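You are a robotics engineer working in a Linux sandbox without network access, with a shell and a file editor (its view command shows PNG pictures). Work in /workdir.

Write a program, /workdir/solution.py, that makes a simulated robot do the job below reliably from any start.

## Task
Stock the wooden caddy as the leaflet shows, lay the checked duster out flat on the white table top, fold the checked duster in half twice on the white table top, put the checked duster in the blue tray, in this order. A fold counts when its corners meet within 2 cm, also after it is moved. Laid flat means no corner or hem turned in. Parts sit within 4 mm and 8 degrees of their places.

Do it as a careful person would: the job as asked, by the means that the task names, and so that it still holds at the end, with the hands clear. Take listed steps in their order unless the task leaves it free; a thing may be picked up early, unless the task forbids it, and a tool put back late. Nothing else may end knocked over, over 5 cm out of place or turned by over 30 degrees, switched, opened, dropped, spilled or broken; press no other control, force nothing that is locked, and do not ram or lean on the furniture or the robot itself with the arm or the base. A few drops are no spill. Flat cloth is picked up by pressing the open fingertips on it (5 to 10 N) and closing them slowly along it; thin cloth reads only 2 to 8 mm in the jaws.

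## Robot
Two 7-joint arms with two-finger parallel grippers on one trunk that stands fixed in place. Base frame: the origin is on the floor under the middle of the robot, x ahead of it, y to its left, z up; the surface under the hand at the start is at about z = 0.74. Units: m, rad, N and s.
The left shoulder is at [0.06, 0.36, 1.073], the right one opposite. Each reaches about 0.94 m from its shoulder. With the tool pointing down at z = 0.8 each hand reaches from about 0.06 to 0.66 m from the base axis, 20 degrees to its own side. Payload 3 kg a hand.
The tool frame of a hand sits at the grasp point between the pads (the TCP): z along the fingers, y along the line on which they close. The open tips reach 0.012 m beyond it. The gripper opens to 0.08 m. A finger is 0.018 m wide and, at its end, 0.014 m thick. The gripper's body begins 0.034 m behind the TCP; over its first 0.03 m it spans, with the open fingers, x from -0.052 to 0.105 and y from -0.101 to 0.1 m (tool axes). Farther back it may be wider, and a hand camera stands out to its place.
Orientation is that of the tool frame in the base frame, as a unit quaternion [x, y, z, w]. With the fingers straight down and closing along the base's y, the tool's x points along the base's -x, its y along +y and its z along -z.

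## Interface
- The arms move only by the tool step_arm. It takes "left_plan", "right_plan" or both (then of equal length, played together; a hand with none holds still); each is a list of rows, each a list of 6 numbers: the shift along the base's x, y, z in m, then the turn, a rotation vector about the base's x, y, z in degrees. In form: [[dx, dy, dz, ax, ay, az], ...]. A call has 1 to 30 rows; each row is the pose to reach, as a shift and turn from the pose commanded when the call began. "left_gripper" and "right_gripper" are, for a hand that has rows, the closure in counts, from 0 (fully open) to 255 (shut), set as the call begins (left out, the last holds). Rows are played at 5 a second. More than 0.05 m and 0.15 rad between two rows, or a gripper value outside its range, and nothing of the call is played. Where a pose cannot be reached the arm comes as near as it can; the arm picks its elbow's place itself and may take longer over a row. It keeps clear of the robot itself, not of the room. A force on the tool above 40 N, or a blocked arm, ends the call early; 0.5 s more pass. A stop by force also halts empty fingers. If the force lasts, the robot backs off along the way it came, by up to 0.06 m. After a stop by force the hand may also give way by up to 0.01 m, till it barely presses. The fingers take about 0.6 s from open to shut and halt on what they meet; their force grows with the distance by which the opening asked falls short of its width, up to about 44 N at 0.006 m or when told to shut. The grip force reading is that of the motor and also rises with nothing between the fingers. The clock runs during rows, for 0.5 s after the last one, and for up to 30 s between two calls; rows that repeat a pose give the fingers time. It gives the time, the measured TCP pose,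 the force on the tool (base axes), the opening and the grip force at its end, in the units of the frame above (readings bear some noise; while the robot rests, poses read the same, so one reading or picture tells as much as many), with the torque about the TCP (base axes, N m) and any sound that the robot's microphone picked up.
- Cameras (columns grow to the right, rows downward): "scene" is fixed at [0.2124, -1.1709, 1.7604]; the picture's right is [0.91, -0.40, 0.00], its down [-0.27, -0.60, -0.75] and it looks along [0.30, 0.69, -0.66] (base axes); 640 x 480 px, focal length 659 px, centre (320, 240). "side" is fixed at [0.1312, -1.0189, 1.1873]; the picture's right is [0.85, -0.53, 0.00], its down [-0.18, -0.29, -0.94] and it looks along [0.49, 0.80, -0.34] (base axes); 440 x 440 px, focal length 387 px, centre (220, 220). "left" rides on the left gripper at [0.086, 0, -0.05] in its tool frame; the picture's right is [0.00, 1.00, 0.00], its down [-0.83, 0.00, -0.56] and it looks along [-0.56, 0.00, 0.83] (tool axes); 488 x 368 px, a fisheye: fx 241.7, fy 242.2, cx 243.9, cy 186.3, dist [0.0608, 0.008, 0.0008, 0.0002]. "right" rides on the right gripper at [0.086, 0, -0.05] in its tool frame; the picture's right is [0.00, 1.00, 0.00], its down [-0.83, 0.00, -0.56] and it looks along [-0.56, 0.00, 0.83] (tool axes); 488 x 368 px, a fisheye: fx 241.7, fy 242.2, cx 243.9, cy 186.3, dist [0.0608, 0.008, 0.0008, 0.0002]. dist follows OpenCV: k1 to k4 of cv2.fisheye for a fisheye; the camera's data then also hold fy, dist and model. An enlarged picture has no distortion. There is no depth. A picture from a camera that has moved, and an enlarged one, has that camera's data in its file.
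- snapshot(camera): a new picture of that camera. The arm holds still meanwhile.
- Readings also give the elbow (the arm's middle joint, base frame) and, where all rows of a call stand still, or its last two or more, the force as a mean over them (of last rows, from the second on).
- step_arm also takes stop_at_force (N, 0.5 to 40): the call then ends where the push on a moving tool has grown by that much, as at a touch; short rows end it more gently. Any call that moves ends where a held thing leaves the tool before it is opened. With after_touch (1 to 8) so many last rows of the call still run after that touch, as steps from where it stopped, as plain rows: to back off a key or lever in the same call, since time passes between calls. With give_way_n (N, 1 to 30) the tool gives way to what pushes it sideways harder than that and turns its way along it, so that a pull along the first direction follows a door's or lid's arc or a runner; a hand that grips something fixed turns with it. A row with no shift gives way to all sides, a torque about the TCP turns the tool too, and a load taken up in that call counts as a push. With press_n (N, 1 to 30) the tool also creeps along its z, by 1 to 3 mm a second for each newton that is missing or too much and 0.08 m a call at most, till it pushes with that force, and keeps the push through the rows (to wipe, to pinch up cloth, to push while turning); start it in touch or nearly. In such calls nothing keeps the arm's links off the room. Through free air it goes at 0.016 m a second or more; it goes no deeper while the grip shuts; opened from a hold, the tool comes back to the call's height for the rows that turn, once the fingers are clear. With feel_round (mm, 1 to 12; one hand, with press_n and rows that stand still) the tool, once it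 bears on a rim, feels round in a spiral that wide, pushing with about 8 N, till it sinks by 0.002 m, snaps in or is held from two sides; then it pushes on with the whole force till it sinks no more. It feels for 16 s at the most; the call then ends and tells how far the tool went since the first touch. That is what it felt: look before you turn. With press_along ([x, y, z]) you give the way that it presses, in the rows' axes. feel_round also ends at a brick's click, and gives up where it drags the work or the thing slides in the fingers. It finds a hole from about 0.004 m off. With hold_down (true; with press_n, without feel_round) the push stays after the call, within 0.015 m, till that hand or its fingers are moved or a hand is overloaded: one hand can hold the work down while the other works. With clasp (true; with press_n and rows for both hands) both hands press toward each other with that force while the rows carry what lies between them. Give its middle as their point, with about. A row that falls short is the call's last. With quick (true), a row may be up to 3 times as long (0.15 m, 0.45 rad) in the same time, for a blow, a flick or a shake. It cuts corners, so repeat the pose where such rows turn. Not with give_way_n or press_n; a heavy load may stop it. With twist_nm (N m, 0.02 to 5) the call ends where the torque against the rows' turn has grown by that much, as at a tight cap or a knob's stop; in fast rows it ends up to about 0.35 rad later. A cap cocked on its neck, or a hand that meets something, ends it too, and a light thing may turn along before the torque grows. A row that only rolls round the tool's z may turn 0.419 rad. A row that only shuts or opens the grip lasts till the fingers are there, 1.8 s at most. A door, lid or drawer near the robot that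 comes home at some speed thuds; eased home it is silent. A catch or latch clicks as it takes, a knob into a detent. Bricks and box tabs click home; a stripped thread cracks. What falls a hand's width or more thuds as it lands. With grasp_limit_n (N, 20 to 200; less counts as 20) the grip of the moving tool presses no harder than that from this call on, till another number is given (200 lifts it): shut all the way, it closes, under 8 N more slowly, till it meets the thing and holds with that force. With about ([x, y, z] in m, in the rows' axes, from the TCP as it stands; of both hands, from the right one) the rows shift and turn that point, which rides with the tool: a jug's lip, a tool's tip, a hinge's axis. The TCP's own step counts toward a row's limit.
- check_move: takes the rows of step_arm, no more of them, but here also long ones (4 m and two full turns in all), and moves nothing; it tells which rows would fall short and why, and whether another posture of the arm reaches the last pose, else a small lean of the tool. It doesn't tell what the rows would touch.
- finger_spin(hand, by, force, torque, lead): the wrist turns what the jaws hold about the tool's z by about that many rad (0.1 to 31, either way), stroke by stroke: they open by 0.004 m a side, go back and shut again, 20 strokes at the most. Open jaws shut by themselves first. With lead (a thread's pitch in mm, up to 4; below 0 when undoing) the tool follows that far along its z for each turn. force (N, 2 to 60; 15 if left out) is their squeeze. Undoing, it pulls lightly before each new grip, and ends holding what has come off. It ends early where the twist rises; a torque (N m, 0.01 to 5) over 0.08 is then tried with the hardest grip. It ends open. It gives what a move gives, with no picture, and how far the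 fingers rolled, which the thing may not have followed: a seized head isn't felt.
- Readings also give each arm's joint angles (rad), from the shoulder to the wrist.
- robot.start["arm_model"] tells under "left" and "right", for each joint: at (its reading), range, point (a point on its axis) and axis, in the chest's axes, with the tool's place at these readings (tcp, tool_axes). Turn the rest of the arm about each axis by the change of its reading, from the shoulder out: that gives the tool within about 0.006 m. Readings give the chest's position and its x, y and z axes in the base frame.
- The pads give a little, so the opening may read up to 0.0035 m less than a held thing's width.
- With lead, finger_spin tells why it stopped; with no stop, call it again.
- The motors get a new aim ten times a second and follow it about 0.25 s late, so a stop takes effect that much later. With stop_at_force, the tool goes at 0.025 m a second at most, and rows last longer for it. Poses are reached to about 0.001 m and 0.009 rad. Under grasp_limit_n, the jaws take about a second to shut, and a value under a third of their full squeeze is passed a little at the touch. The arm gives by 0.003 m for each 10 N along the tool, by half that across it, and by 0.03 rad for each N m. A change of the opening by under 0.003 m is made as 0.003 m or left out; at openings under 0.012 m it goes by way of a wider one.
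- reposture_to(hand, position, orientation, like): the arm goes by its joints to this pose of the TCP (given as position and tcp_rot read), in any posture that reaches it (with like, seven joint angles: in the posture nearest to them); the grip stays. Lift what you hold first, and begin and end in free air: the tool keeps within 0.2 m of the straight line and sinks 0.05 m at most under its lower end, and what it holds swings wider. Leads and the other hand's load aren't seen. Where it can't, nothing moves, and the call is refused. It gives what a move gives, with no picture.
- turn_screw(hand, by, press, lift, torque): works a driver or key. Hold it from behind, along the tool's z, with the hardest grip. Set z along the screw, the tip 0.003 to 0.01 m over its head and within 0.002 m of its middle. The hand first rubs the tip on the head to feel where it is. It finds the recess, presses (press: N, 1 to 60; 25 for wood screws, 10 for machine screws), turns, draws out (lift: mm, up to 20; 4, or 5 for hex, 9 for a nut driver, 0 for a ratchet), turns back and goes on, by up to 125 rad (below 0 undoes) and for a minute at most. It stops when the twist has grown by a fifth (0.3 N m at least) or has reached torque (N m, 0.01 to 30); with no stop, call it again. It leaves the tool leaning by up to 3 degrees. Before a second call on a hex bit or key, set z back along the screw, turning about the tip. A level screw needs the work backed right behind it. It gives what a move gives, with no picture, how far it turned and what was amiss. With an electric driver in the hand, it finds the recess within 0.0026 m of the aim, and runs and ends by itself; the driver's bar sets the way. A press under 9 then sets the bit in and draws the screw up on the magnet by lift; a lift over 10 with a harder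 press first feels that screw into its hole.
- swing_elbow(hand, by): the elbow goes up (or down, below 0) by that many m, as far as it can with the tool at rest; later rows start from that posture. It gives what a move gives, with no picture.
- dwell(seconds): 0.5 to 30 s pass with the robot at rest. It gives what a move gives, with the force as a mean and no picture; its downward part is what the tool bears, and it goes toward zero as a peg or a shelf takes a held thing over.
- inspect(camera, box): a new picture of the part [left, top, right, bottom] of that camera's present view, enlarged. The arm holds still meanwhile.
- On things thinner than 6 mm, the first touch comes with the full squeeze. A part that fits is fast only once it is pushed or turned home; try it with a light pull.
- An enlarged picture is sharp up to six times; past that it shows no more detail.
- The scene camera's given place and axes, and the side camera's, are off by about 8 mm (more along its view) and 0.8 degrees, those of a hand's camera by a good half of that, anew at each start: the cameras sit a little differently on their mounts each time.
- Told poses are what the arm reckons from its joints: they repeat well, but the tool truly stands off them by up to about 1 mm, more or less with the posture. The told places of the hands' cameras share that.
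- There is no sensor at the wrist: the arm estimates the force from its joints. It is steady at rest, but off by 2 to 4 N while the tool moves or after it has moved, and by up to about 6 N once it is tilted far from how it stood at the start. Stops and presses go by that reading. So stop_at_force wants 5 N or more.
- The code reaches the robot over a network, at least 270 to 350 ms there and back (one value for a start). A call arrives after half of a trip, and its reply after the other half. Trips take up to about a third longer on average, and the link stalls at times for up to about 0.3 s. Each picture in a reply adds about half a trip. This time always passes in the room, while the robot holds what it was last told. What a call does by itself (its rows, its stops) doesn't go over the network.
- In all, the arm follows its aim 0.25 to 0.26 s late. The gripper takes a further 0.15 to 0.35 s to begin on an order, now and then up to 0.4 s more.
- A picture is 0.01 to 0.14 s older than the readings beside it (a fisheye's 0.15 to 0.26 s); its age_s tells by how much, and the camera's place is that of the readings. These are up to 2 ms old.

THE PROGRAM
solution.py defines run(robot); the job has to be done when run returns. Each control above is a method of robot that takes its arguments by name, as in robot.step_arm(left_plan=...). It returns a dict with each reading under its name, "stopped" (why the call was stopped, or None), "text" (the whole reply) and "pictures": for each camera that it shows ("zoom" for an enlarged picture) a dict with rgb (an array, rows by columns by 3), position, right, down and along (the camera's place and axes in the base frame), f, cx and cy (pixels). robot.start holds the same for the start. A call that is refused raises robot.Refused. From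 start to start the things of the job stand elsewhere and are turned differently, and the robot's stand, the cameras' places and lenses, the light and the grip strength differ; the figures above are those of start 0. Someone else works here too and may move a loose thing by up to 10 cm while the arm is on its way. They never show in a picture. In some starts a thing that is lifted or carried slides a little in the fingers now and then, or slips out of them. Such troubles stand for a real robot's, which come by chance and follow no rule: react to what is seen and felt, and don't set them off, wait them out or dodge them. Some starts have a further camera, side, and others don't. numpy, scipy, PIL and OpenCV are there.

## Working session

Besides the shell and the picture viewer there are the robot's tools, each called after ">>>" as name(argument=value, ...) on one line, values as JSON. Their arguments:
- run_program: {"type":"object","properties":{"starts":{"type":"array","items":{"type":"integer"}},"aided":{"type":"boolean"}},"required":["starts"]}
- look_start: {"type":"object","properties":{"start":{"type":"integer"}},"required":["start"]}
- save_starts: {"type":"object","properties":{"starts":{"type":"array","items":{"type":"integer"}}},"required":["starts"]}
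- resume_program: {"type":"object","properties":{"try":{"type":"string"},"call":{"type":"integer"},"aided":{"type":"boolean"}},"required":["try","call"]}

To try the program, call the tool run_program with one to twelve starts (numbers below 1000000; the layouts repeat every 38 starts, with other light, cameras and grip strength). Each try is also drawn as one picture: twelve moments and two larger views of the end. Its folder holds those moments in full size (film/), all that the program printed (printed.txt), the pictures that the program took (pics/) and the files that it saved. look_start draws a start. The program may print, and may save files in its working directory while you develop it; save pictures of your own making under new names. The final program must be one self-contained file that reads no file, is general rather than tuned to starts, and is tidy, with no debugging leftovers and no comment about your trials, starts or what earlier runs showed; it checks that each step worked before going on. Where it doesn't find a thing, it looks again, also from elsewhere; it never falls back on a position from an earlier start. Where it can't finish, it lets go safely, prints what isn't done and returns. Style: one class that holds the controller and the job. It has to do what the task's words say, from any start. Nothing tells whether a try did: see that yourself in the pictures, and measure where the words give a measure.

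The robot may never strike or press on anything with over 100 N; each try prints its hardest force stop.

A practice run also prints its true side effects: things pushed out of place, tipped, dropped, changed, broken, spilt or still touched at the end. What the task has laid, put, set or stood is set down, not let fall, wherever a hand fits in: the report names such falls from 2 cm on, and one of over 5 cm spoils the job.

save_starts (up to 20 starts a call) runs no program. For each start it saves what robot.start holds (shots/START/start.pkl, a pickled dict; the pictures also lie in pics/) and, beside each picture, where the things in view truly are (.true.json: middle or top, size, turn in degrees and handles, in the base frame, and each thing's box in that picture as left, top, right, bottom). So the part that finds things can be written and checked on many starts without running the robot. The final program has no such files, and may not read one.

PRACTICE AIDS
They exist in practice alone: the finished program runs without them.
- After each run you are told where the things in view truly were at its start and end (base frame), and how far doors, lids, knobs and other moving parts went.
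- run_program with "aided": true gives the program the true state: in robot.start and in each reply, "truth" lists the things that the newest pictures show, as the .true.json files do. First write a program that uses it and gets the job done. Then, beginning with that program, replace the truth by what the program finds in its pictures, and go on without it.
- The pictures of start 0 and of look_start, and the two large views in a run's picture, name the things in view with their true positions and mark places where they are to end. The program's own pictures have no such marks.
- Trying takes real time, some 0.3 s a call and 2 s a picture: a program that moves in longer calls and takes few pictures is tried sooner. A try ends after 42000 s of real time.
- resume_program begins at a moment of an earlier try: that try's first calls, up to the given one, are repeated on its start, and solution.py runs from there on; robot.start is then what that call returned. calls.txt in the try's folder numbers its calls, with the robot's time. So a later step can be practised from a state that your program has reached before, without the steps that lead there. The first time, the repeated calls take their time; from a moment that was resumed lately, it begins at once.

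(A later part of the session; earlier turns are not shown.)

View /workdir/view/a.png

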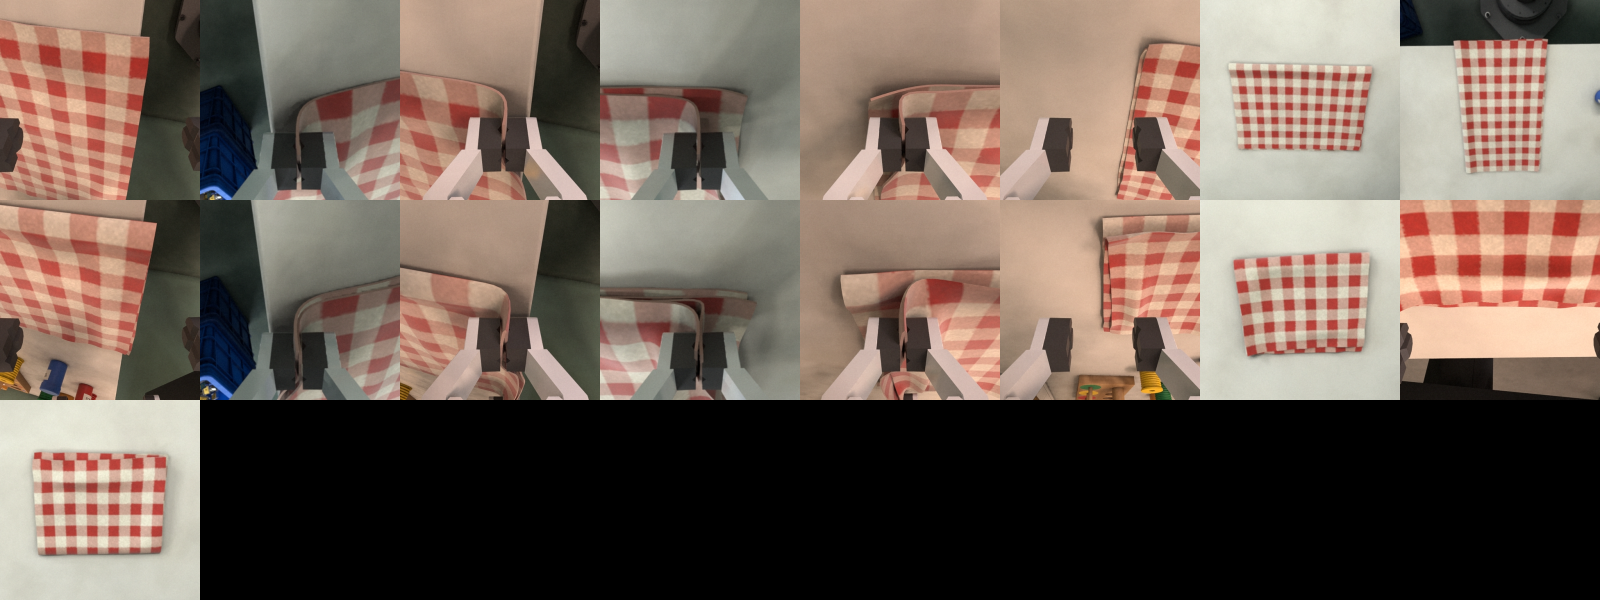

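```bash
cd /workdir && wc -l src/* dev/* tools/* && cat src/a_head.py src/b_geometry.py
```

```text
    85 src/a_head.py
   565 src/b_geometry.py
   343 src/c_control.py
   248 src/d_see.py
   255 src/e_parts.py
   270 src/f_stock.py
    55 src/g_look.py
   186 src/h_cloth.py
   131 src/i_flat.py
   193 src/j_fold.py
    40 src/k_run.py
    85 dev/base.py
    22 dev/c1.py
    20 dev/c10.py
    31 dev/c11.py
    22 dev/c12.py
     9 dev/c13.py
     5 dev/c14.py
    11 dev/c15.py
    19 dev/c16.py
     9 dev/c17.py
    13 dev/c18.py
    16 dev/c19.py
    26 dev/c2.py
     7 dev/c20.py
    26 dev/c21.py
    15 dev/c22.py
     7 dev/c23.py
    19 dev/c3.py
    23 dev/c4.py
    25 dev/c5.py
    20 dev/c6.py
    22 dev/c7.py
    19 dev/c8.py
    19 dev/c9.py
    14 dev/cam.py
    12 dev/d1.py
    28 dev/d2.py
    29 dev/d3.py
    32 dev/d4.py
    12 dev/e1.py
    22 dev/e10.py
    21 dev/e11.py
    25 dev/e12.py
    18 dev/e2.py
    17 dev/e3.py
    21 dev/e4.py
    29 dev/e5.py
    15 dev/e6.py
    17 dev/e7.py
    21 dev/e8.py
    16 dev/e9.py
    15 dev/f1.py
    17 dev/f2.py
    15 dev/f3.py
    22 dev/f4.py
    14 dev/f5.py
    33 dev/f6.py
    34 dev/f7.py
    76 dev/g0.py
     8 dev/g1.py
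    13 dev/h.py
   109 dev/hook.py
    47 dev/kin.py
     5 dev/r1.py
    16 dev/r2.py
    11 dev/r3.py
    22 dev/r4.py
     1 dev/states.py
     1 tools/brief.sh
     2 tools/build.sh
    25 tools/chain.py
    25 tools/choose.py
     5 tools/close.sh
    17 tools/corn.py
    14 tools/corn2.py
     5 tools/dry.py
    14 tools/dust.py
    12 tools/edge.py
    16 tools/f2stat.py
     8 tools/fing.py
    19 tools/hem.py
    14 tools/hem2.py
    15 tools/hist.py
     2 tools/last.sh
    18 tools/layouts.py
    68 tools/lib.py
    19 tools/mont.py
    14 tools/outl.py
     5 tools/pz.py
     8 tools/ridge.py
    16 tools/seq.py
     9 tools/show.py
    15 tools/spikes.py
     9 tools/sq.py
    13 tools/states.py
    10 tools/strays.py
     7 tools/sub.py
    10 tools/t4.py
    14 tools/truth.py
     2 tools/use.sh
    11 tools/white.py
    22 tools/why.py
     4 tools/zm.py
     6 tools/zs.py
  4142 total
"""Stock the caddy, lay the duster flat, fold it twice and put it in the tray.

Lengths are in metres and angles in radians, in the base frame unless said
otherwise. A pose is a 4 x 4 matrix; a place on the table is (x, y, yaw).
"""
import itertools
from collections import namedtuple
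from contextlib import suppress

import cv2
import numpy as np
from scipy import ndimage
from scipy.optimize import least_squares
from scipy.spatial.transform import Rotation

HANDS = ("left", "right")
OTHER = {"left": "right", "right": "left"}
SIDE = {"left": 1.0, "right": -1.0}
FULL_OPEN = 0.08
CAMERA_SEAT = np.array([0.086, 0.0, -0.05])
STAND_HALF = np.array([0.165, 0.51])
COLUMN_RADIUS = 0.1

TABLE_Z = 0.74
TABLE_HALF = np.array([0.352, 0.685])
WALL_GAP = 0.0
TRAY_HALF = np.array([0.145, 0.1175])
TRAY_HEIGHT = 0.035
TRAY_FLOOR = 0.004
LEAFLET_HALF_WIDTH = 0.21
LEAFLET_HEIGHT = 0.265
LEAFLET_SETBACK = 0.096
LEAFLET_DEPTH = 0.193

HUES = {"red": 2, "amber": 32, "yellow": 49, "green": 141, "blue": 221}
BOARD_HALF = np.array([0.066, 0.126])
BOARD_Z = TABLE_Z + 0.018
PEG_RADIUS, PEG_Z, DISC_RADIUS = 0.005, TABLE_Z + 0.07, 0.026
HOLE_RADIUS, HOLE_Z, DOT_RADIUS, DOT_X = 0.0173, TABLE_Z + 0.006, 0.0063, -0.056
POST_RADIUS, POST_Z, POST_XY = 0.014, TABLE_Z + 0.08, (-0.031, -0.088)
CARRY_Z = POST_Z + 0.02
JAW_PLAY = 0.011
SPINS = np.radians(np.arange(0, 360, 10))

DUSTER_HALF = np.array([0.207, 0.157])
CHECK = 0.0356
HEM_STRIPE = 0.0055
HEAP_Z = TABLE_Z + 0.07
PINCH_Z = TABLE_Z + 0.014
THINNEST = 0.0012
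SLIDE_SPAN, TIP_SPAN, FOLD_SPAN = 0.02, 0.042, 0.048
RETRY_SPANS = (TIP_SPAN, 0.07, 0.052, FULL_OPEN)
INSET = 0.031
NARROWEST = 0.16
LONGEST_HANG = 0.5
DRAG = 0.06
EDGE_GAP = 0.035
PRESS_REACH = 0.41
HOVER = 0.08
GIVE = 0.00055
OVERHANG = 0.0105
HOOK_TILT, HOOK_INSET, HOOK_DEPTH = 0.25, 0.02, 0.02
# How far inside the table's edge and how high over it the open hand goes, as its outer finger lifts a hem.
HOOK_TRACK = ((0.008, 0.07), (0.008, 0.0065), (0.028, 0.0065), (0.035, 0.0115), (0.035, 0.025),
              *np.linspace((0.029, 0.0235), (0.009, 0.018), 4))

# A round part: its radius, the radius of its bore, its height, its outer rims as (radius, height),
# how high over its foot it is gripped, and the height at which it enters its seat.
Shape = namedtuple("Shape", "name radius bore height rims grip mouth")
SPOOL = Shape("spool", 0.022, 0.0058, 0.044, ((0.022, 0.0), (0.022, 0.044)), 0.033, PEG_Z)
POT = Shape("pot", 0.018, 0.0, 0.048, ((0.016, 0.002), (0.018, 0.039), (0.018, 0.048)), 0.041, BOARD_Z)
ROLL = Shape("tape roll", 0.027, 0.017, 0.019, ((0.027, 0.0), (0.027, 0.019)), 0.02, POST_Z)

# A part: where its foot is and which way its axis points. The leaflet's steps give that in the caddy's frame.
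Part = namedtuple("Part", "colour shape spot axis", defaults=[(0.0, 0.0, 1.0)])
STOCK = (Part("green", SPOOL, (0.036, -0.093, BOARD_Z)), Part("yellow", SPOOL, (0.036, -0.031, BOARD_Z)),
         Part("red", SPOOL, (0.036, 0.031, BOARD_Z)), Part("white", SPOOL, (0.036, 0.093, BOARD_Z)),
         Part("yellow", POT, (-0.028, -0.019, HOLE_Z)), Part("red", POT, (-0.028, 0.037, HOLE_Z)),
         Part("blue", POT, (-0.028, 0.093, HOLE_Z)),
         *(Part("amber", ROLL, (*POST_XY, BOARD_Z + below * ROLL.height)) for below in range(3)))

# A way to take cloth: how much it promises, the two spots to pinch, how far it will hang, and whether nearly open.
Hold = namedtuple("Hold", "merit spots hang opened")


def unit(vector):
    """The vector (or each vector of an array) scaled to length one."""
    vector = np.asarray(vector, float)
    return vector / np.maximum(np.linalg.norm(vector, axis=-1, keepdims=True), 1e-12)


def length(vector):
    """The length of a vector, or of each vector of an array."""
    return np.linalg.norm(vector, axis=-1)


def heading(angle):
    """The level unit vector of a yaw angle."""
    return np.stack([np.cos(angle), np.sin(angle)], -1)


def bearing(vector):
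    """The yaw angle of a level vector."""
    vector = np.asarray(vector)
    return np.arctan2(vector[..., 1], vector[..., 0])


def leftward(vector):
    """A level vector turned by a quarter turn to the left."""
    return np.stack([-vector[..., 1], vector[..., 0]], -1)


def wrap(angle):
    """The angle brought into -pi to pi."""
    return (angle + np.pi) % (2 * np.pi) - np.pi


def at_height(xy, z):
    """Level points with a height added."""
    xy = np.asarray(xy, float)[..., :2]
    return np.concatenate([xy, np.broadcast_to(z, xy.shape[:-1])[..., None]], -1)


def to_base(place, points):
    """Points given in the frame of a place (or of many places), in the base frame."""
    place, points = np.asarray(place, float), np.asarray(points, float)
    ahead = heading(place[..., 2])
    xy = place[..., :2] + points[..., :1] * ahead + points[..., 1:2] * leftward(ahead)
    return xy if points.shape[-1] == 2 else at_height(xy, points[..., 2])


def to_local(place, points):
    """Level points of the base frame, in the frame of a place."""
    place = np.asarray(place, float)
    offset, ahead = np.asarray(points)[..., :2] - place[..., :2], heading(place[..., 2])
    return np.stack([(offset * ahead).sum(-1), (offset * leftward(ahead)).sum(-1)], -1)


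def within(place, half, points):
    """Which points lie over the rectangle of these half sides at a place."""
    return (np.abs(to_local(place, points)) < half).all(-1)


def rigid(rotation, position):
    """The pose with this rotation matrix and position."""
    result = np.eye(4)
    result[:3, :3], result[:3, 3] = rotation, position
    return result


def upright(position, yaw=0.0):
    """The pose at a position that is only turned about the vertical."""
    return rigid(Rotation.from_rotvec([0.0, 0.0, yaw]).as_matrix(), position)


def transform(frame, points):
    """Points carried along by a pose."""
    return np.asarray(points) @ frame[:3, :3].T + frame[:3, 3]


def tool_pose(position, yaw=0.0, lean=(0.0, 0.0)):
    """A hand with its fingers down, its camera facing yaw and its jaws closing across that.

    lean is a level vector: the fingers point that way, tilted by its length.
    """
    tilt = Rotation.from_rotvec([lean[1], -lean[0], 0.0]) * Rotation.from_rotvec([0.0, 0.0, yaw])
    return rigid(tilt.as_matrix() @ np.diag([-1.0, 1.0, -1.0]), position)


def camera_pose(eye, yaw, lean):
    """The tool pose, turned as in tool_pose, that has the hand's camera at eye."""
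    pose = tool_pose(eye, yaw, lean)
    return rigid(pose[:3, :3], transform(pose, -CAMERA_SEAT))


def shifted(pose, up=0.0, level=(0.0, 0.0)):
    """The pose moved upward and along a level vector."""
    return rigid(pose[:3, :3], pose[:3, 3] + [level[0], level[1], up])


def turn_between(first, second):
    """The rotation vectors that take the first poses' axes to the second's."""
    change = second[..., :3, :3] @ np.swapaxes(first[..., :3, :3], -1, -2)
    return Rotation.from_matrix(change.reshape(-1, 3, 3)).as_rotvec().reshape(change.shape[:-1])


def subdivide(paths, step, swing):
    """Paths (per hand: alternatives x waypoints) cut into short moves that keep in step."""
    pieces = {hand: [path[:, :1]] for hand, path in paths.items()}
    for k in range(1, next(iter(paths.values())).shape[1]):
        legs = {hand: (path[:, k, :3, 3] - path[:, k - 1, :3, 3], turn_between(path[:, k - 1], path[:, k]))
                for hand, path in paths.items()}
        count = 1 + int(max(max(length(shift).max() / step, length(turn).max() / swing)
                            for shift, turn in legs.values()))
        for hand, (shift, turn) in legs.items():
            for share in np.arange(1, count + 1) / count:
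                poses = paths[hand][:, k - 1].copy()
                poses[:, :3, :3] = Rotation.from_rotvec(share * turn).as_matrix() @ poses[:, :3, :3]
                poses[:, :3, 3] += share * shift
                pieces[hand].append(poses[:, None])
    return {hand: np.concatenate(poses, 1) for hand, poses in pieces.items()}


def block(place, half, top, radius=0.0):
    """An obstacle: a box with rounded upright edges that stands on the floor."""
    return np.array([*place, *half, radius, top], float)


def side_gap(obstacle, points):
    """The level distance of points from an obstacle, below zero inside it."""
    beyond = np.abs(to_local(obstacle[:3], points)) - obstacle[3:5]
    return length(np.maximum(beyond, 0)) + np.minimum(beyond.max(-1), 0) - obstacle[5]


def gap(obstacles, points):
    """The distance of points from the nearest obstacle, below zero inside one."""
    least = np.full(points.shape[:-1], 1.0)
    for obstacle in obstacles:
        near = points[..., 2] < obstacle[6] + 0.12
        aside, above = side_gap(obstacle, points[near]), points[near][:, 2] - obstacle[6]
        distance = np.hypot(np.maximum(aside, 0), np.maximum(above, 0)) + np.minimum(np.maximum(aside, above), 0)
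        least[near] = np.minimum(least[near], distance)
    return least


def rectangle(half):
    """The corners of a rectangle about the origin, anticlockwise."""
    return np.array([[1, 1], [-1, 1], [-1, -1], [1, -1]]) * np.asarray(half, float)


def along_sides(corners, count=24):
    """Points spread over the sides of a polygon: the first of each side, then the second, and so on."""
    return np.concatenate(np.linspace(corners, np.roll(corners, -1, 0), count))


def grid(*axes):
    """All combinations of the values on the axes, one a row."""
    return np.stack(np.meshgrid(*axes, indexing="ij"), -1).reshape(-1, len(axes))


def project(view, points):
    """The pixels at which a view shows points."""
    local = (np.asarray(points) - view["frame"][:3, 3]) @ view["frame"][:3, :3]
    if view["dist"] is None:
        scale = 1 / np.maximum(local[..., 2], 1e-4)
    else:
        radius = np.maximum(np.hypot(local[..., 0], local[..., 1]), 1e-9)
        angle = np.arctan2(radius, local[..., 2])
        scale = angle * np.polyval([*view["dist"][::-1], 1.0], angle ** 2) / radius
    return view["centre"] + view["focal"] * local[..., :2] * scale[..., None]


def sight_lines(view, pixels):
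    """The directions in which a view's pixels look."""
    flat = (np.asarray(pixels, float) - view["centre"]) / view["focal"]
    if view["dist"] is None:
        local = unit(at_height(flat, 1.0))
    else:
        angles = np.linspace(0, 1.6, 800)
        angle = np.interp(length(flat), angles * np.polyval([*view["dist"][::-1], 1.0], angles ** 2), angles)
        local = at_height(unit(flat) * np.sin(angle)[..., None], np.cos(angle))
    return local @ view["frame"][:3, :3].T


def ground(view):
    """Where the sight line of each pixel of a view meets the plane of the table."""
    rows, columns = view["image"].shape[:2]
    lines = sight_lines(view, np.stack(np.meshgrid(np.arange(columns), np.arange(rows)), -1))
    eye = view["frame"][:3, 3]
    return eye + lines * (TABLE_Z - eye[2]) / np.minimum(lines[..., 2:], -0.01)


def sample(view, points, image=None):
    """What a view (or an image made of it) shows at points; NaN where they are hidden."""
    image = view["image"] if image is None else image
    pixels = project(view, points).astype(np.float32)
    count = pixels.size // 2
    rows = np.resize(pixels, (count // 1024 + 1, 1024, 2))
    values = cv2.remap(image, rows, None, cv2.INTER_LINEAR, borderValue=(np.nan,) * 4)
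    return values.reshape(-1, *image.shape[2:])[:count].reshape(*pixels.shape[:-1], *image.shape[2:])


def level_grid(centre, reach, step, z):
    """A square raster of points about a centre; columns run along x and rows along y."""
    ticks = np.arange(-round(reach / step), round(reach / step) + 1) * step
    return at_height(np.stack(np.meshgrid(ticks, ticks), -1) + np.asarray(centre)[:2], z)


def lightness(image):
    """High on the table and on most things on it, low on the green walls and the dark floor."""
    red, green, blue = np.moveaxis(np.log(image + 8), -1, 0)
    return np.maximum(red, blue) - 5 * np.clip(np.minimum(green - red, 3 * (green - blue)), 0, 0.2)


def blueness(image):
    """High on what is blue."""
    return 2 * np.clip(np.log((image[..., 2] + 8) / (image[..., :2].max(-1) + 8)), 0, 0.5)


def tint(image, colour):
    """From 0 to 1: how clearly each pixel has a colour. White stands for any light grey."""
    hue, saturation, value = np.moveaxis(cv2.cvtColor(np.nan_to_num(image), cv2.COLOR_RGB2HSV), -1, 0)
    if colour == "white":
        share = np.clip((0.25 - saturation) / 0.1, 0, 1) * np.clip((value - 70) / 40, 0, 1)
    else:
        least = 0.25 if colour == "amber" else 0.35
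        off = np.abs((hue - HUES[colour] + 180) % 360 - 180)
        share = np.clip((saturation - least) / 0.15, 0, 1) * np.clip((11 - off) / 4, 0, 1) * (value > 25)
    return np.where(np.isfinite(image[..., 0]), share, np.nan).astype(np.float32)


def redness(image):
    """High on what is red or pink, as three in four of the duster's checks are; about zero on the table."""
    red, green, blue = np.moveaxis(np.log(image + 8), -1, 0)
< truncated lines 422-476 >
...ngles, 51, mode="wrap")) & (angles < 2.35)):
        sides = [line_through(outline[(k + way * np.arange(9, 42)) % len(outline)]) for way in (1, -1)]
        corner, cosine = crossing(*sides), sides[0][1] @ sides[1][1]
        if abs(cosine) < 0.4 and length(corner - outline[k]) < 0.02:
            tips.append([*corner, bearing(-sides[0][1] - sides[1][1]), np.arccos(cosine)])
        else:
            tips.append([*outline[k], bearing(-ahead[k] - behind[k]), angles[k]])
    return np.reshape(tips, (-1, 4))


def hem_marks(view, outline):
    """Along an outline: about 1 on a red hem, -1 on a cream one, and unsteady on a fold.

    The first stripe runs along every hem at the same distance from it.
    """
    ways = ndimage.uniform_filter1d(np.roll(outline, -9, 0) - np.roll(outline, 9, 0), 9, axis=0, mode="wrap")
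    places = np.c_[ndimage.uniform_filter1d(outline, 17, axis=0, mode="wrap"), bearing(ways)]
    patch = CHECK * grid(np.arange(-3.5, 4) / 8, np.arange(1, 13) / 12)
    points = at_height(to_base(places[:, None], patch), TABLE_Z + 0.004)
    tones = np.nan_to_num(sample(view, points, redness(view["image"])))
    return (tones * np.cos(2 * np.pi * (patch[:, 1] - HEM_STRIPE) / CHECK)).mean(1) / (0.45 * tones.std() + 1e-6)


def stripes_along(view, start, end):
    """The duster's stripes about a line, as a complex number.

    Its size, up to about 1, tells how well they run along the line, and its angle where a red one lies to the left.
    """
    offsets = CHECK * np.arange(-7.5, 8) / 8
    points = np.linspace(start, end, 40) + offsets[:, None, None] * unit(leftward(end - start))
    tones = np.nan_to_num(redness(sample(view, at_height(points, TABLE_Z + 0.004))))
    return (tones.mean(1) * np.exp(2j * np.pi * offsets / CHECK)).mean() / (0.45 * tones.std() + 1e-6)


def stripe_border(view, spot, way):
    """The point beside a spot that lies on the nearest border between two stripes that run a way."""
    phase = np.angle(-stripes_along(view, spot, spot + CHECK * way) ** 2)
    return spot + leftward(way) * CHECK * phase / (4 * np.pi)


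def hems_of(outline, marks):
    """The stretches of hem in an outline: their points, and at which of their two ends they meet another squarely."""
    kinds = np.round(ndimage.median_filter(marks, 21, mode="wrap")).clip(-1, 1)
    square, cut = np.zeros(len(outline), bool), 0
    for tip in tips_of(outline):
        cut = length(outline - tip[:2]).argmin()
        sides = (cut + np.outer([1, -1], np.arange(30))) % len(outline)
        kinds[sides[:, :15]], kinds[cut] = kinds[sides[:, 15:16]], 0
        square[sides[:, 1]] = abs(tip[3] - np.pi / 2) < 0.45 and np.abs(marks[sides[:, 14:]].mean(1)).min() > 0.55
    runs = [list(run) for kind, run in itertools.groupby(np.roll(np.arange(len(outline)), -cut), kinds.item) if kind]
    return [(outline[run], square[[run[0], run[-1]]]) for run in runs]


def share_open(outline):
    """The share of the whole duster that an outline takes in."""
    return cv2.contourArea(np.float32(outline)) / np.prod(2 * DUSTER_HALF)


def holds_of(view, outline, marks, table):
    """Ways to take cloth with two hands, so that it hangs more open: by a hem, the more of it the better, or by tips."""
    holds = []
    opened = share_open(outline) > 0.7 and within(table, TABLE_HALF + 0.002, outline).mean() > 0.9
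    for points, square in hems_of(outline, marks):
        run = length(np.diff(points[::5], axis=0)).sum() + 0.014
        overhangs = ~within(table, TABLE_HALF - 0.008, points[[0, -1]])
        whole, square = np.abs(run - 2 * DUSTER_HALF).min() < 0.018 or overhangs.sum() == 1, square | (overhangs > overhangs[::-1])
        merit, square = 0.3 + 2.5 * run + 0.6 * square.sum() + 0.5 * whole, square & (whole or not square.all())
        spare = length(points[0] - points[-1]) - NARROWEST - INSET * square.sum()
        insets = np.where(square, INSET, min(spare / max(2 - square.sum(), 1), 0.055))
        if spare > 0 and insets.min() > 0.006 and not overhangs.all():
            ends = [way[int(inset / 0.002) - 2:][:16] for way, inset in zip((points, points[::-1]), insets)]
            spots = [end[0] + side * INSET * unit(leftward(end[-1] - end[0])) for end, side in zip(ends, (1, -1))]
            hang = np.interp(run, [0.3, 0.33, 0.34, 0.4], [0.365, 0.365, 0.29, 0.265])
            holds.append(Hold(merit, np.array(spots), hang, opened and run > 0.295))
    for pair in itertools.combinations(tips_of(outline), 2):
        spots = np.array([to_base(tip[:3], [-0.04, 0.0]) for tip in pair])
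        aside = (outline - pair[0][:2]) @ unit(leftward(pair[1] - pair[0]))
        span, overlap = length(spots[0] - spots[1]), min(aside.max(), -aside.min())
        if span > NARROWEST + overlap:
            weave = max(abs(stripes_along(view, *np.linspace(pair[0][:2], end, 7)[[1, -2]]))
                        for end in pair[1][:2] + np.outer([-0.05, 0.0, 0.05], leftward(pair[1] - pair[0])))
            merit = 1.25 + span - 0.2 * (pair[0][3] + pair[1][3]) - 2.5 * overlap + 0.7 * weave
            holds.append(Hold(merit, spots, np.interp(span, [0.27, 0.3, 0.42], [0.36, 0.28, 0.25]), False))
    return holds


def sheet_fit(outline, half):
    """The place at which a rectangle of these half sides covers an outline and runs along most of it."""
    def rate(places, step):
        beyond = (np.abs(to_local(places[:, None], outline[::4])) - half).max(-1) / (step + 0.004)
        return np.exp(-beyond ** 2) - (beyond > 1)

    offsets = np.linspace(-0.05, 0.05, 11)
    places = grid(offsets, offsets, np.arange(0, np.pi, 0.05)) + [*(outline.min(0) + outline.max(0)) / 2, 0]
    return best_place(rate, places, 0.01, 0.001, length(half))[0]


def corners_of(outline, half):
    """The corners, anticlockwise, at which the four sides of a sheet meet; its first side spans half[0] twice."""
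    outline = hull_line(outline)
    local = to_local(sheet_fit(outline, half), outline)
    local = (local - local.min(0)) / np.ptp(local, axis=0) - 0.5
    sides = [line_through(outline[(local @ way > 0) & (np.abs(local @ leftward(way)) < 0.8 * (local @ way))])
             for way in heading(np.arange(4) * np.pi / 2)]
    return np.array([crossing(sides[k], sides[k - 3]) for k in range(4)])


def lies_flat(outline, marks, slack):
    """Whether an outline is four whole, straight hems with their corners, give or take slack."""
    corners = corners_of(outline, DUSTER_HALF)
    excess = length(corners - np.roll(corners, -1, 0)) - np.tile(2 * DUSTER_HALF, 2)
    ways = outline - along_sides(corners, 14)[:, None]
    misses, marks = length(ways).min(1), marks[length(ways).argmin(1)].reshape(-1, 4)[1:-1]
    print("  lies", np.round(np.r_[excess, misses[:4].max(), misses[4:-4].max()] * 1000), marks.mean(0).round(2))
    return (np.abs(excess - 0.002).max() < 0.012 + slack and misses.max() < 0.012 + slack / 4
            and (marks.mean(0)[:2] * marks.mean(0)[2:]).max() < -0.4)


def tracks_of(grip, rows):
    """Each hand's rows of x, y, yaw and z, as a grip (each hand's place in it) goes along rows."""
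    return {hand: np.c_[to_base(rows[:, :3], place[:2]), rows[:, 2] + place[2], rows[:, 3]]
            for hand, place in grip.items()}


def ring_mean(image, inner, outer):
    """At each pixel, the mean of an image between two radii (in pixels)."""
    distance = length(level_grid((0, 0), outer + 1, 1, 0))
    ring = np.clip(np.minimum(outer - distance, distance - inner) + 0.5, 0, 1)
    return cv2.filter2D(image, -1, ring / ring.sum())


def circle(centre, radius, count=40):
    """Points on a level circle."""
    return np.asarray(centre) + at_height(radius * heading(np.linspace(0, 2 * np.pi, count, endpoint=False)), 0.0)


def rim(centre, radius, count=40):
    """Short strokes (pairs of points) along a level circle."""
    points = circle(centre, radius, count)
    return np.stack([points, points + 0.01 * at_height(leftward(points - centre), 0.0)], 1)


def pose_of(part):
    """The pose of a part (or of many), with z along its axis and y level."""
    axis = unit(part.axis)
    across = at_height(leftward(heading(bearing(axis))), 0.0)
    pose = np.tile(np.eye(4), (*axis.shape[:-1], 1, 1))
    pose[..., :3, :] = np.stack([np.cross(across, axis), across, axis, part.spot], -1)
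    return pose


def middle_of(part):
    """The middle of a part."""
    return part.spot + unit(part.axis) * part.shape.height / 2


def flipped(part):
    """A part turned end over end."""
    return part._replace(spot=2 * middle_of(part) - part.spot, axis=-unit(part.axis))


def stands(part):
    """Whether a part stands upright on the table."""
    return part.axis[2] > 0.99 and part.spot[2] < TABLE_Z + 0.002


def hull_of(part, margin=0.003):
    """Points that span a part (or each of many)."""
    points = np.vstack([circle([0, 0, up + np.sign(up - 0.01) * margin], radius + margin, 24)
                        for radius, up in part.shape.rims])
    pose = pose_of(part)
    return points @ np.swapaxes(pose[..., :3, :3], -1, -2) + pose[..., None, :3, 3]


def block_of(part):
    """A part as an obstacle."""
    rise, level, (_, radius, _, height, *_) = abs(part.axis[2]), length(part.axis[:2]), part.shape
    return block([*middle_of(part)[:2], bearing(part.axis)], (level * height / 2, (1 - rise) * radius),
                 middle_of(part)[2] + rise * height / 2 + level * radius, rise * radius)


def hull_of_block(obstacle, margin=0.003):
    """Points that span what stands of an obstacle above the table."""
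    rounded = circle([0, 0, 0], obstacle[5] + margin, 12)[:, :2]
    outline = to_base(obstacle[:3], np.concatenate(along_sides(rectangle(obstacle[3:5]), 6)[:, None] + rounded))
    return np.vstack([at_height(outline, TABLE_Z), at_height(outline, obstacle[6] + margin)])


def covered(view, hulls):
    """The pixels of a view that convex bodies, each given by points, take up."""
    mask = np.zeros(view["image"].shape[:2], np.uint8)
    for points in hulls:
        pixels = np.clip(np.round(project(view, points)), -5000, 5000).astype(np.int32)
        cv2.fillConvexPoly(mask, cv2.convexHull(pixels), 1)
    return mask > 0


def outline_match(views, silhouettes, parts):
    """Up to 1 for each of many parts: how well its outlines fill the silhouettes of views."""
    total, hulls = np.zeros(len(parts.spot)), hull_of(parts, 0.0)
    for view, layer in zip(views, silhouettes):
        for k, outline in enumerate(np.int32(4 * project(view, hulls) - 6)):
            mask = cv2.fillConvexPoly(np.zeros(layer.shape, np.uint8), cv2.convexHull(outline), 1, shift=4)
            total[k] += layer[mask > 0].sum()
    return total / max(sum(layer[layer > 0].sum() for layer in silhouettes), 1)


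def edge_ways(image):
    """At each pixel, a vector at twice the angle of the edges about it, and as long (up to 1) as they are clear."""
    down, right = np.gradient(cv2.GaussianBlur(np.log(image.mean(-1) + 20), (0, 0), 2))
    down, right = (slope - cv2.GaussianBlur(slope, (0, 0), 6) for slope in (down, right))
    sums = cv2.GaussianBlur(np.dstack([down ** 2 - right ** 2, -2 * down * right, down ** 2 + right ** 2]), (0, 0), 2)
    return np.nan_to_num(sums[..., :2] / (sums[..., 2:] + 2e-5))


def ridge_match(views, ways, spools):
    """Up to 1 for each of many spools: how well its ridges, rims and bore run along the edges of views."""
    strokes = np.vstack([rim([0, 0, up], SPOOL.radius - 0.002, 20) for up in np.linspace(0.003, 0.041, 7)])
    normals = at_height(unit(strokes[:, 0, :2]), 0.0)
    for up, radius in itertools.product((0.0, SPOOL.height), (SPOOL.radius, SPOOL.bore)):
        strokes = np.vstack([strokes, rim([0, 0, up], radius, 20)])
        normals = np.vstack([normals, np.tile([0.0, 0.0, np.sign(up - 0.01)], (20, 1))])
    pose, total, weight = pose_of(spools), 0.0, 0.0
    strokes = np.einsum("nij,mkj->nmki", pose[:, :3, :3], strokes) + pose[:, None, None, :3, 3]
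    normals = np.einsum("nij,mj->nmi", pose[:, :3, :3], normals)
    for view, layer in zip(views, ways):
        facing = np.clip(3 * (unit(view["frame"][:3, 3] - strokes[:, :, 0]) * normals).sum(-1), 0, 1)
        doubled = heading(2 * bearing(np.diff(project(view, strokes), axis=2)[:, :, 0]))
        total += (facing * np.nansum(sample(view, strokes[:, :, 0], layer) * doubled, -1)).sum(1)
        weight += facing.sum(1)
    return total / weight


def best_place(rate, places, step, finest, size):
    """Search from places, about step apart, for the one that rate(places, step) likes best.

    rate gives a row of marks for each place. Gives the place and its marks.
    """
    while True:
        marks = rate(places, step)
        order = np.argsort(-marks.sum(1))
        if step < finest:
            return places[order[0]], marks[order[0]]
        step /= 1.6
        nearby = grid(*[np.linspace(-step, step, 4)] * 3) / [1, 1, size]
        places = (places[order[:16], None] + nearby).reshape(-1, 3)


def fit_edges(view, strokes, pose, freedom, reaches=(6, 4, 2.5, 2)):
    """Move a body till its edges, given as strokes in its own frame, lie on those of a view.

    freedom tells how far it may shift along and turn about its own axes; reaches are in pixels.
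    Gives its pose and the share of the strokes in sight that lie on an edge.
    """
    image, free = view["image"] - 0.55 * view["image"].mean(-1, keepdims=True), np.flatnonzero(freedom)

    def posed(amounts):
        change = np.zeros(6)
        change[free] = amounts * np.asarray(freedom)[free]
        return pose @ rigid(Rotation.from_rotvec(change[3:]).as_matrix(), change[:3])

    def misses(amounts, points, edges, normals):
        return np.r_[((project(view, transform(posed(amounts), points)) - edges) * normals).sum(1), 0.3 * amounts]

    amounts = np.zeros(len(free))
    for reach in reaches:
        pixels, ticks = project(view, transform(posed(amounts), strokes)), np.arange(-reach, reach + 0.1, 0.25)
        normals = unit(leftward(pixels[:, 1] - pixels[:, 0]))
        ahead, behind = (cv2.remap(image, np.float32(pixels[:, :1] + (ticks + way)[:, None] * normals[:, None]),
                                   None, cv2.INTER_LINEAR, borderValue=(np.nan,) * 4) for way in (1.0, -1.0))
        steps = length(ahead - behind)
        seen, steps = np.isfinite(steps).all(1), np.nan_to_num(steps)
        peaks = ticks[steps.argmax(1)]
        weights = np.maximum(steps - 0.7 * steps.max(1, keepdims=True), 0) * (np.abs(ticks - peaks[:, None]) < 1.6)
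        edges = pixels[:, 0] + (weights @ ticks / (weights.sum(1) + 1e-9))[:, None] * normals
        clear = seen & (steps.max(1) > 3.5) & (np.abs(peaks) < reach)
        best = least_squares(misses, amounts, args=(strokes[clear, 0], edges[clear], normals[clear]),
                             loss="cauchy", f_scale=reach / 8, max_nfev=20)
        amounts = best.x
    return posed(amounts), (np.abs(best.fun[:clear.sum()]) < 0.7).sum() / max(seen.sum(), 0.3 * len(strokes))
```

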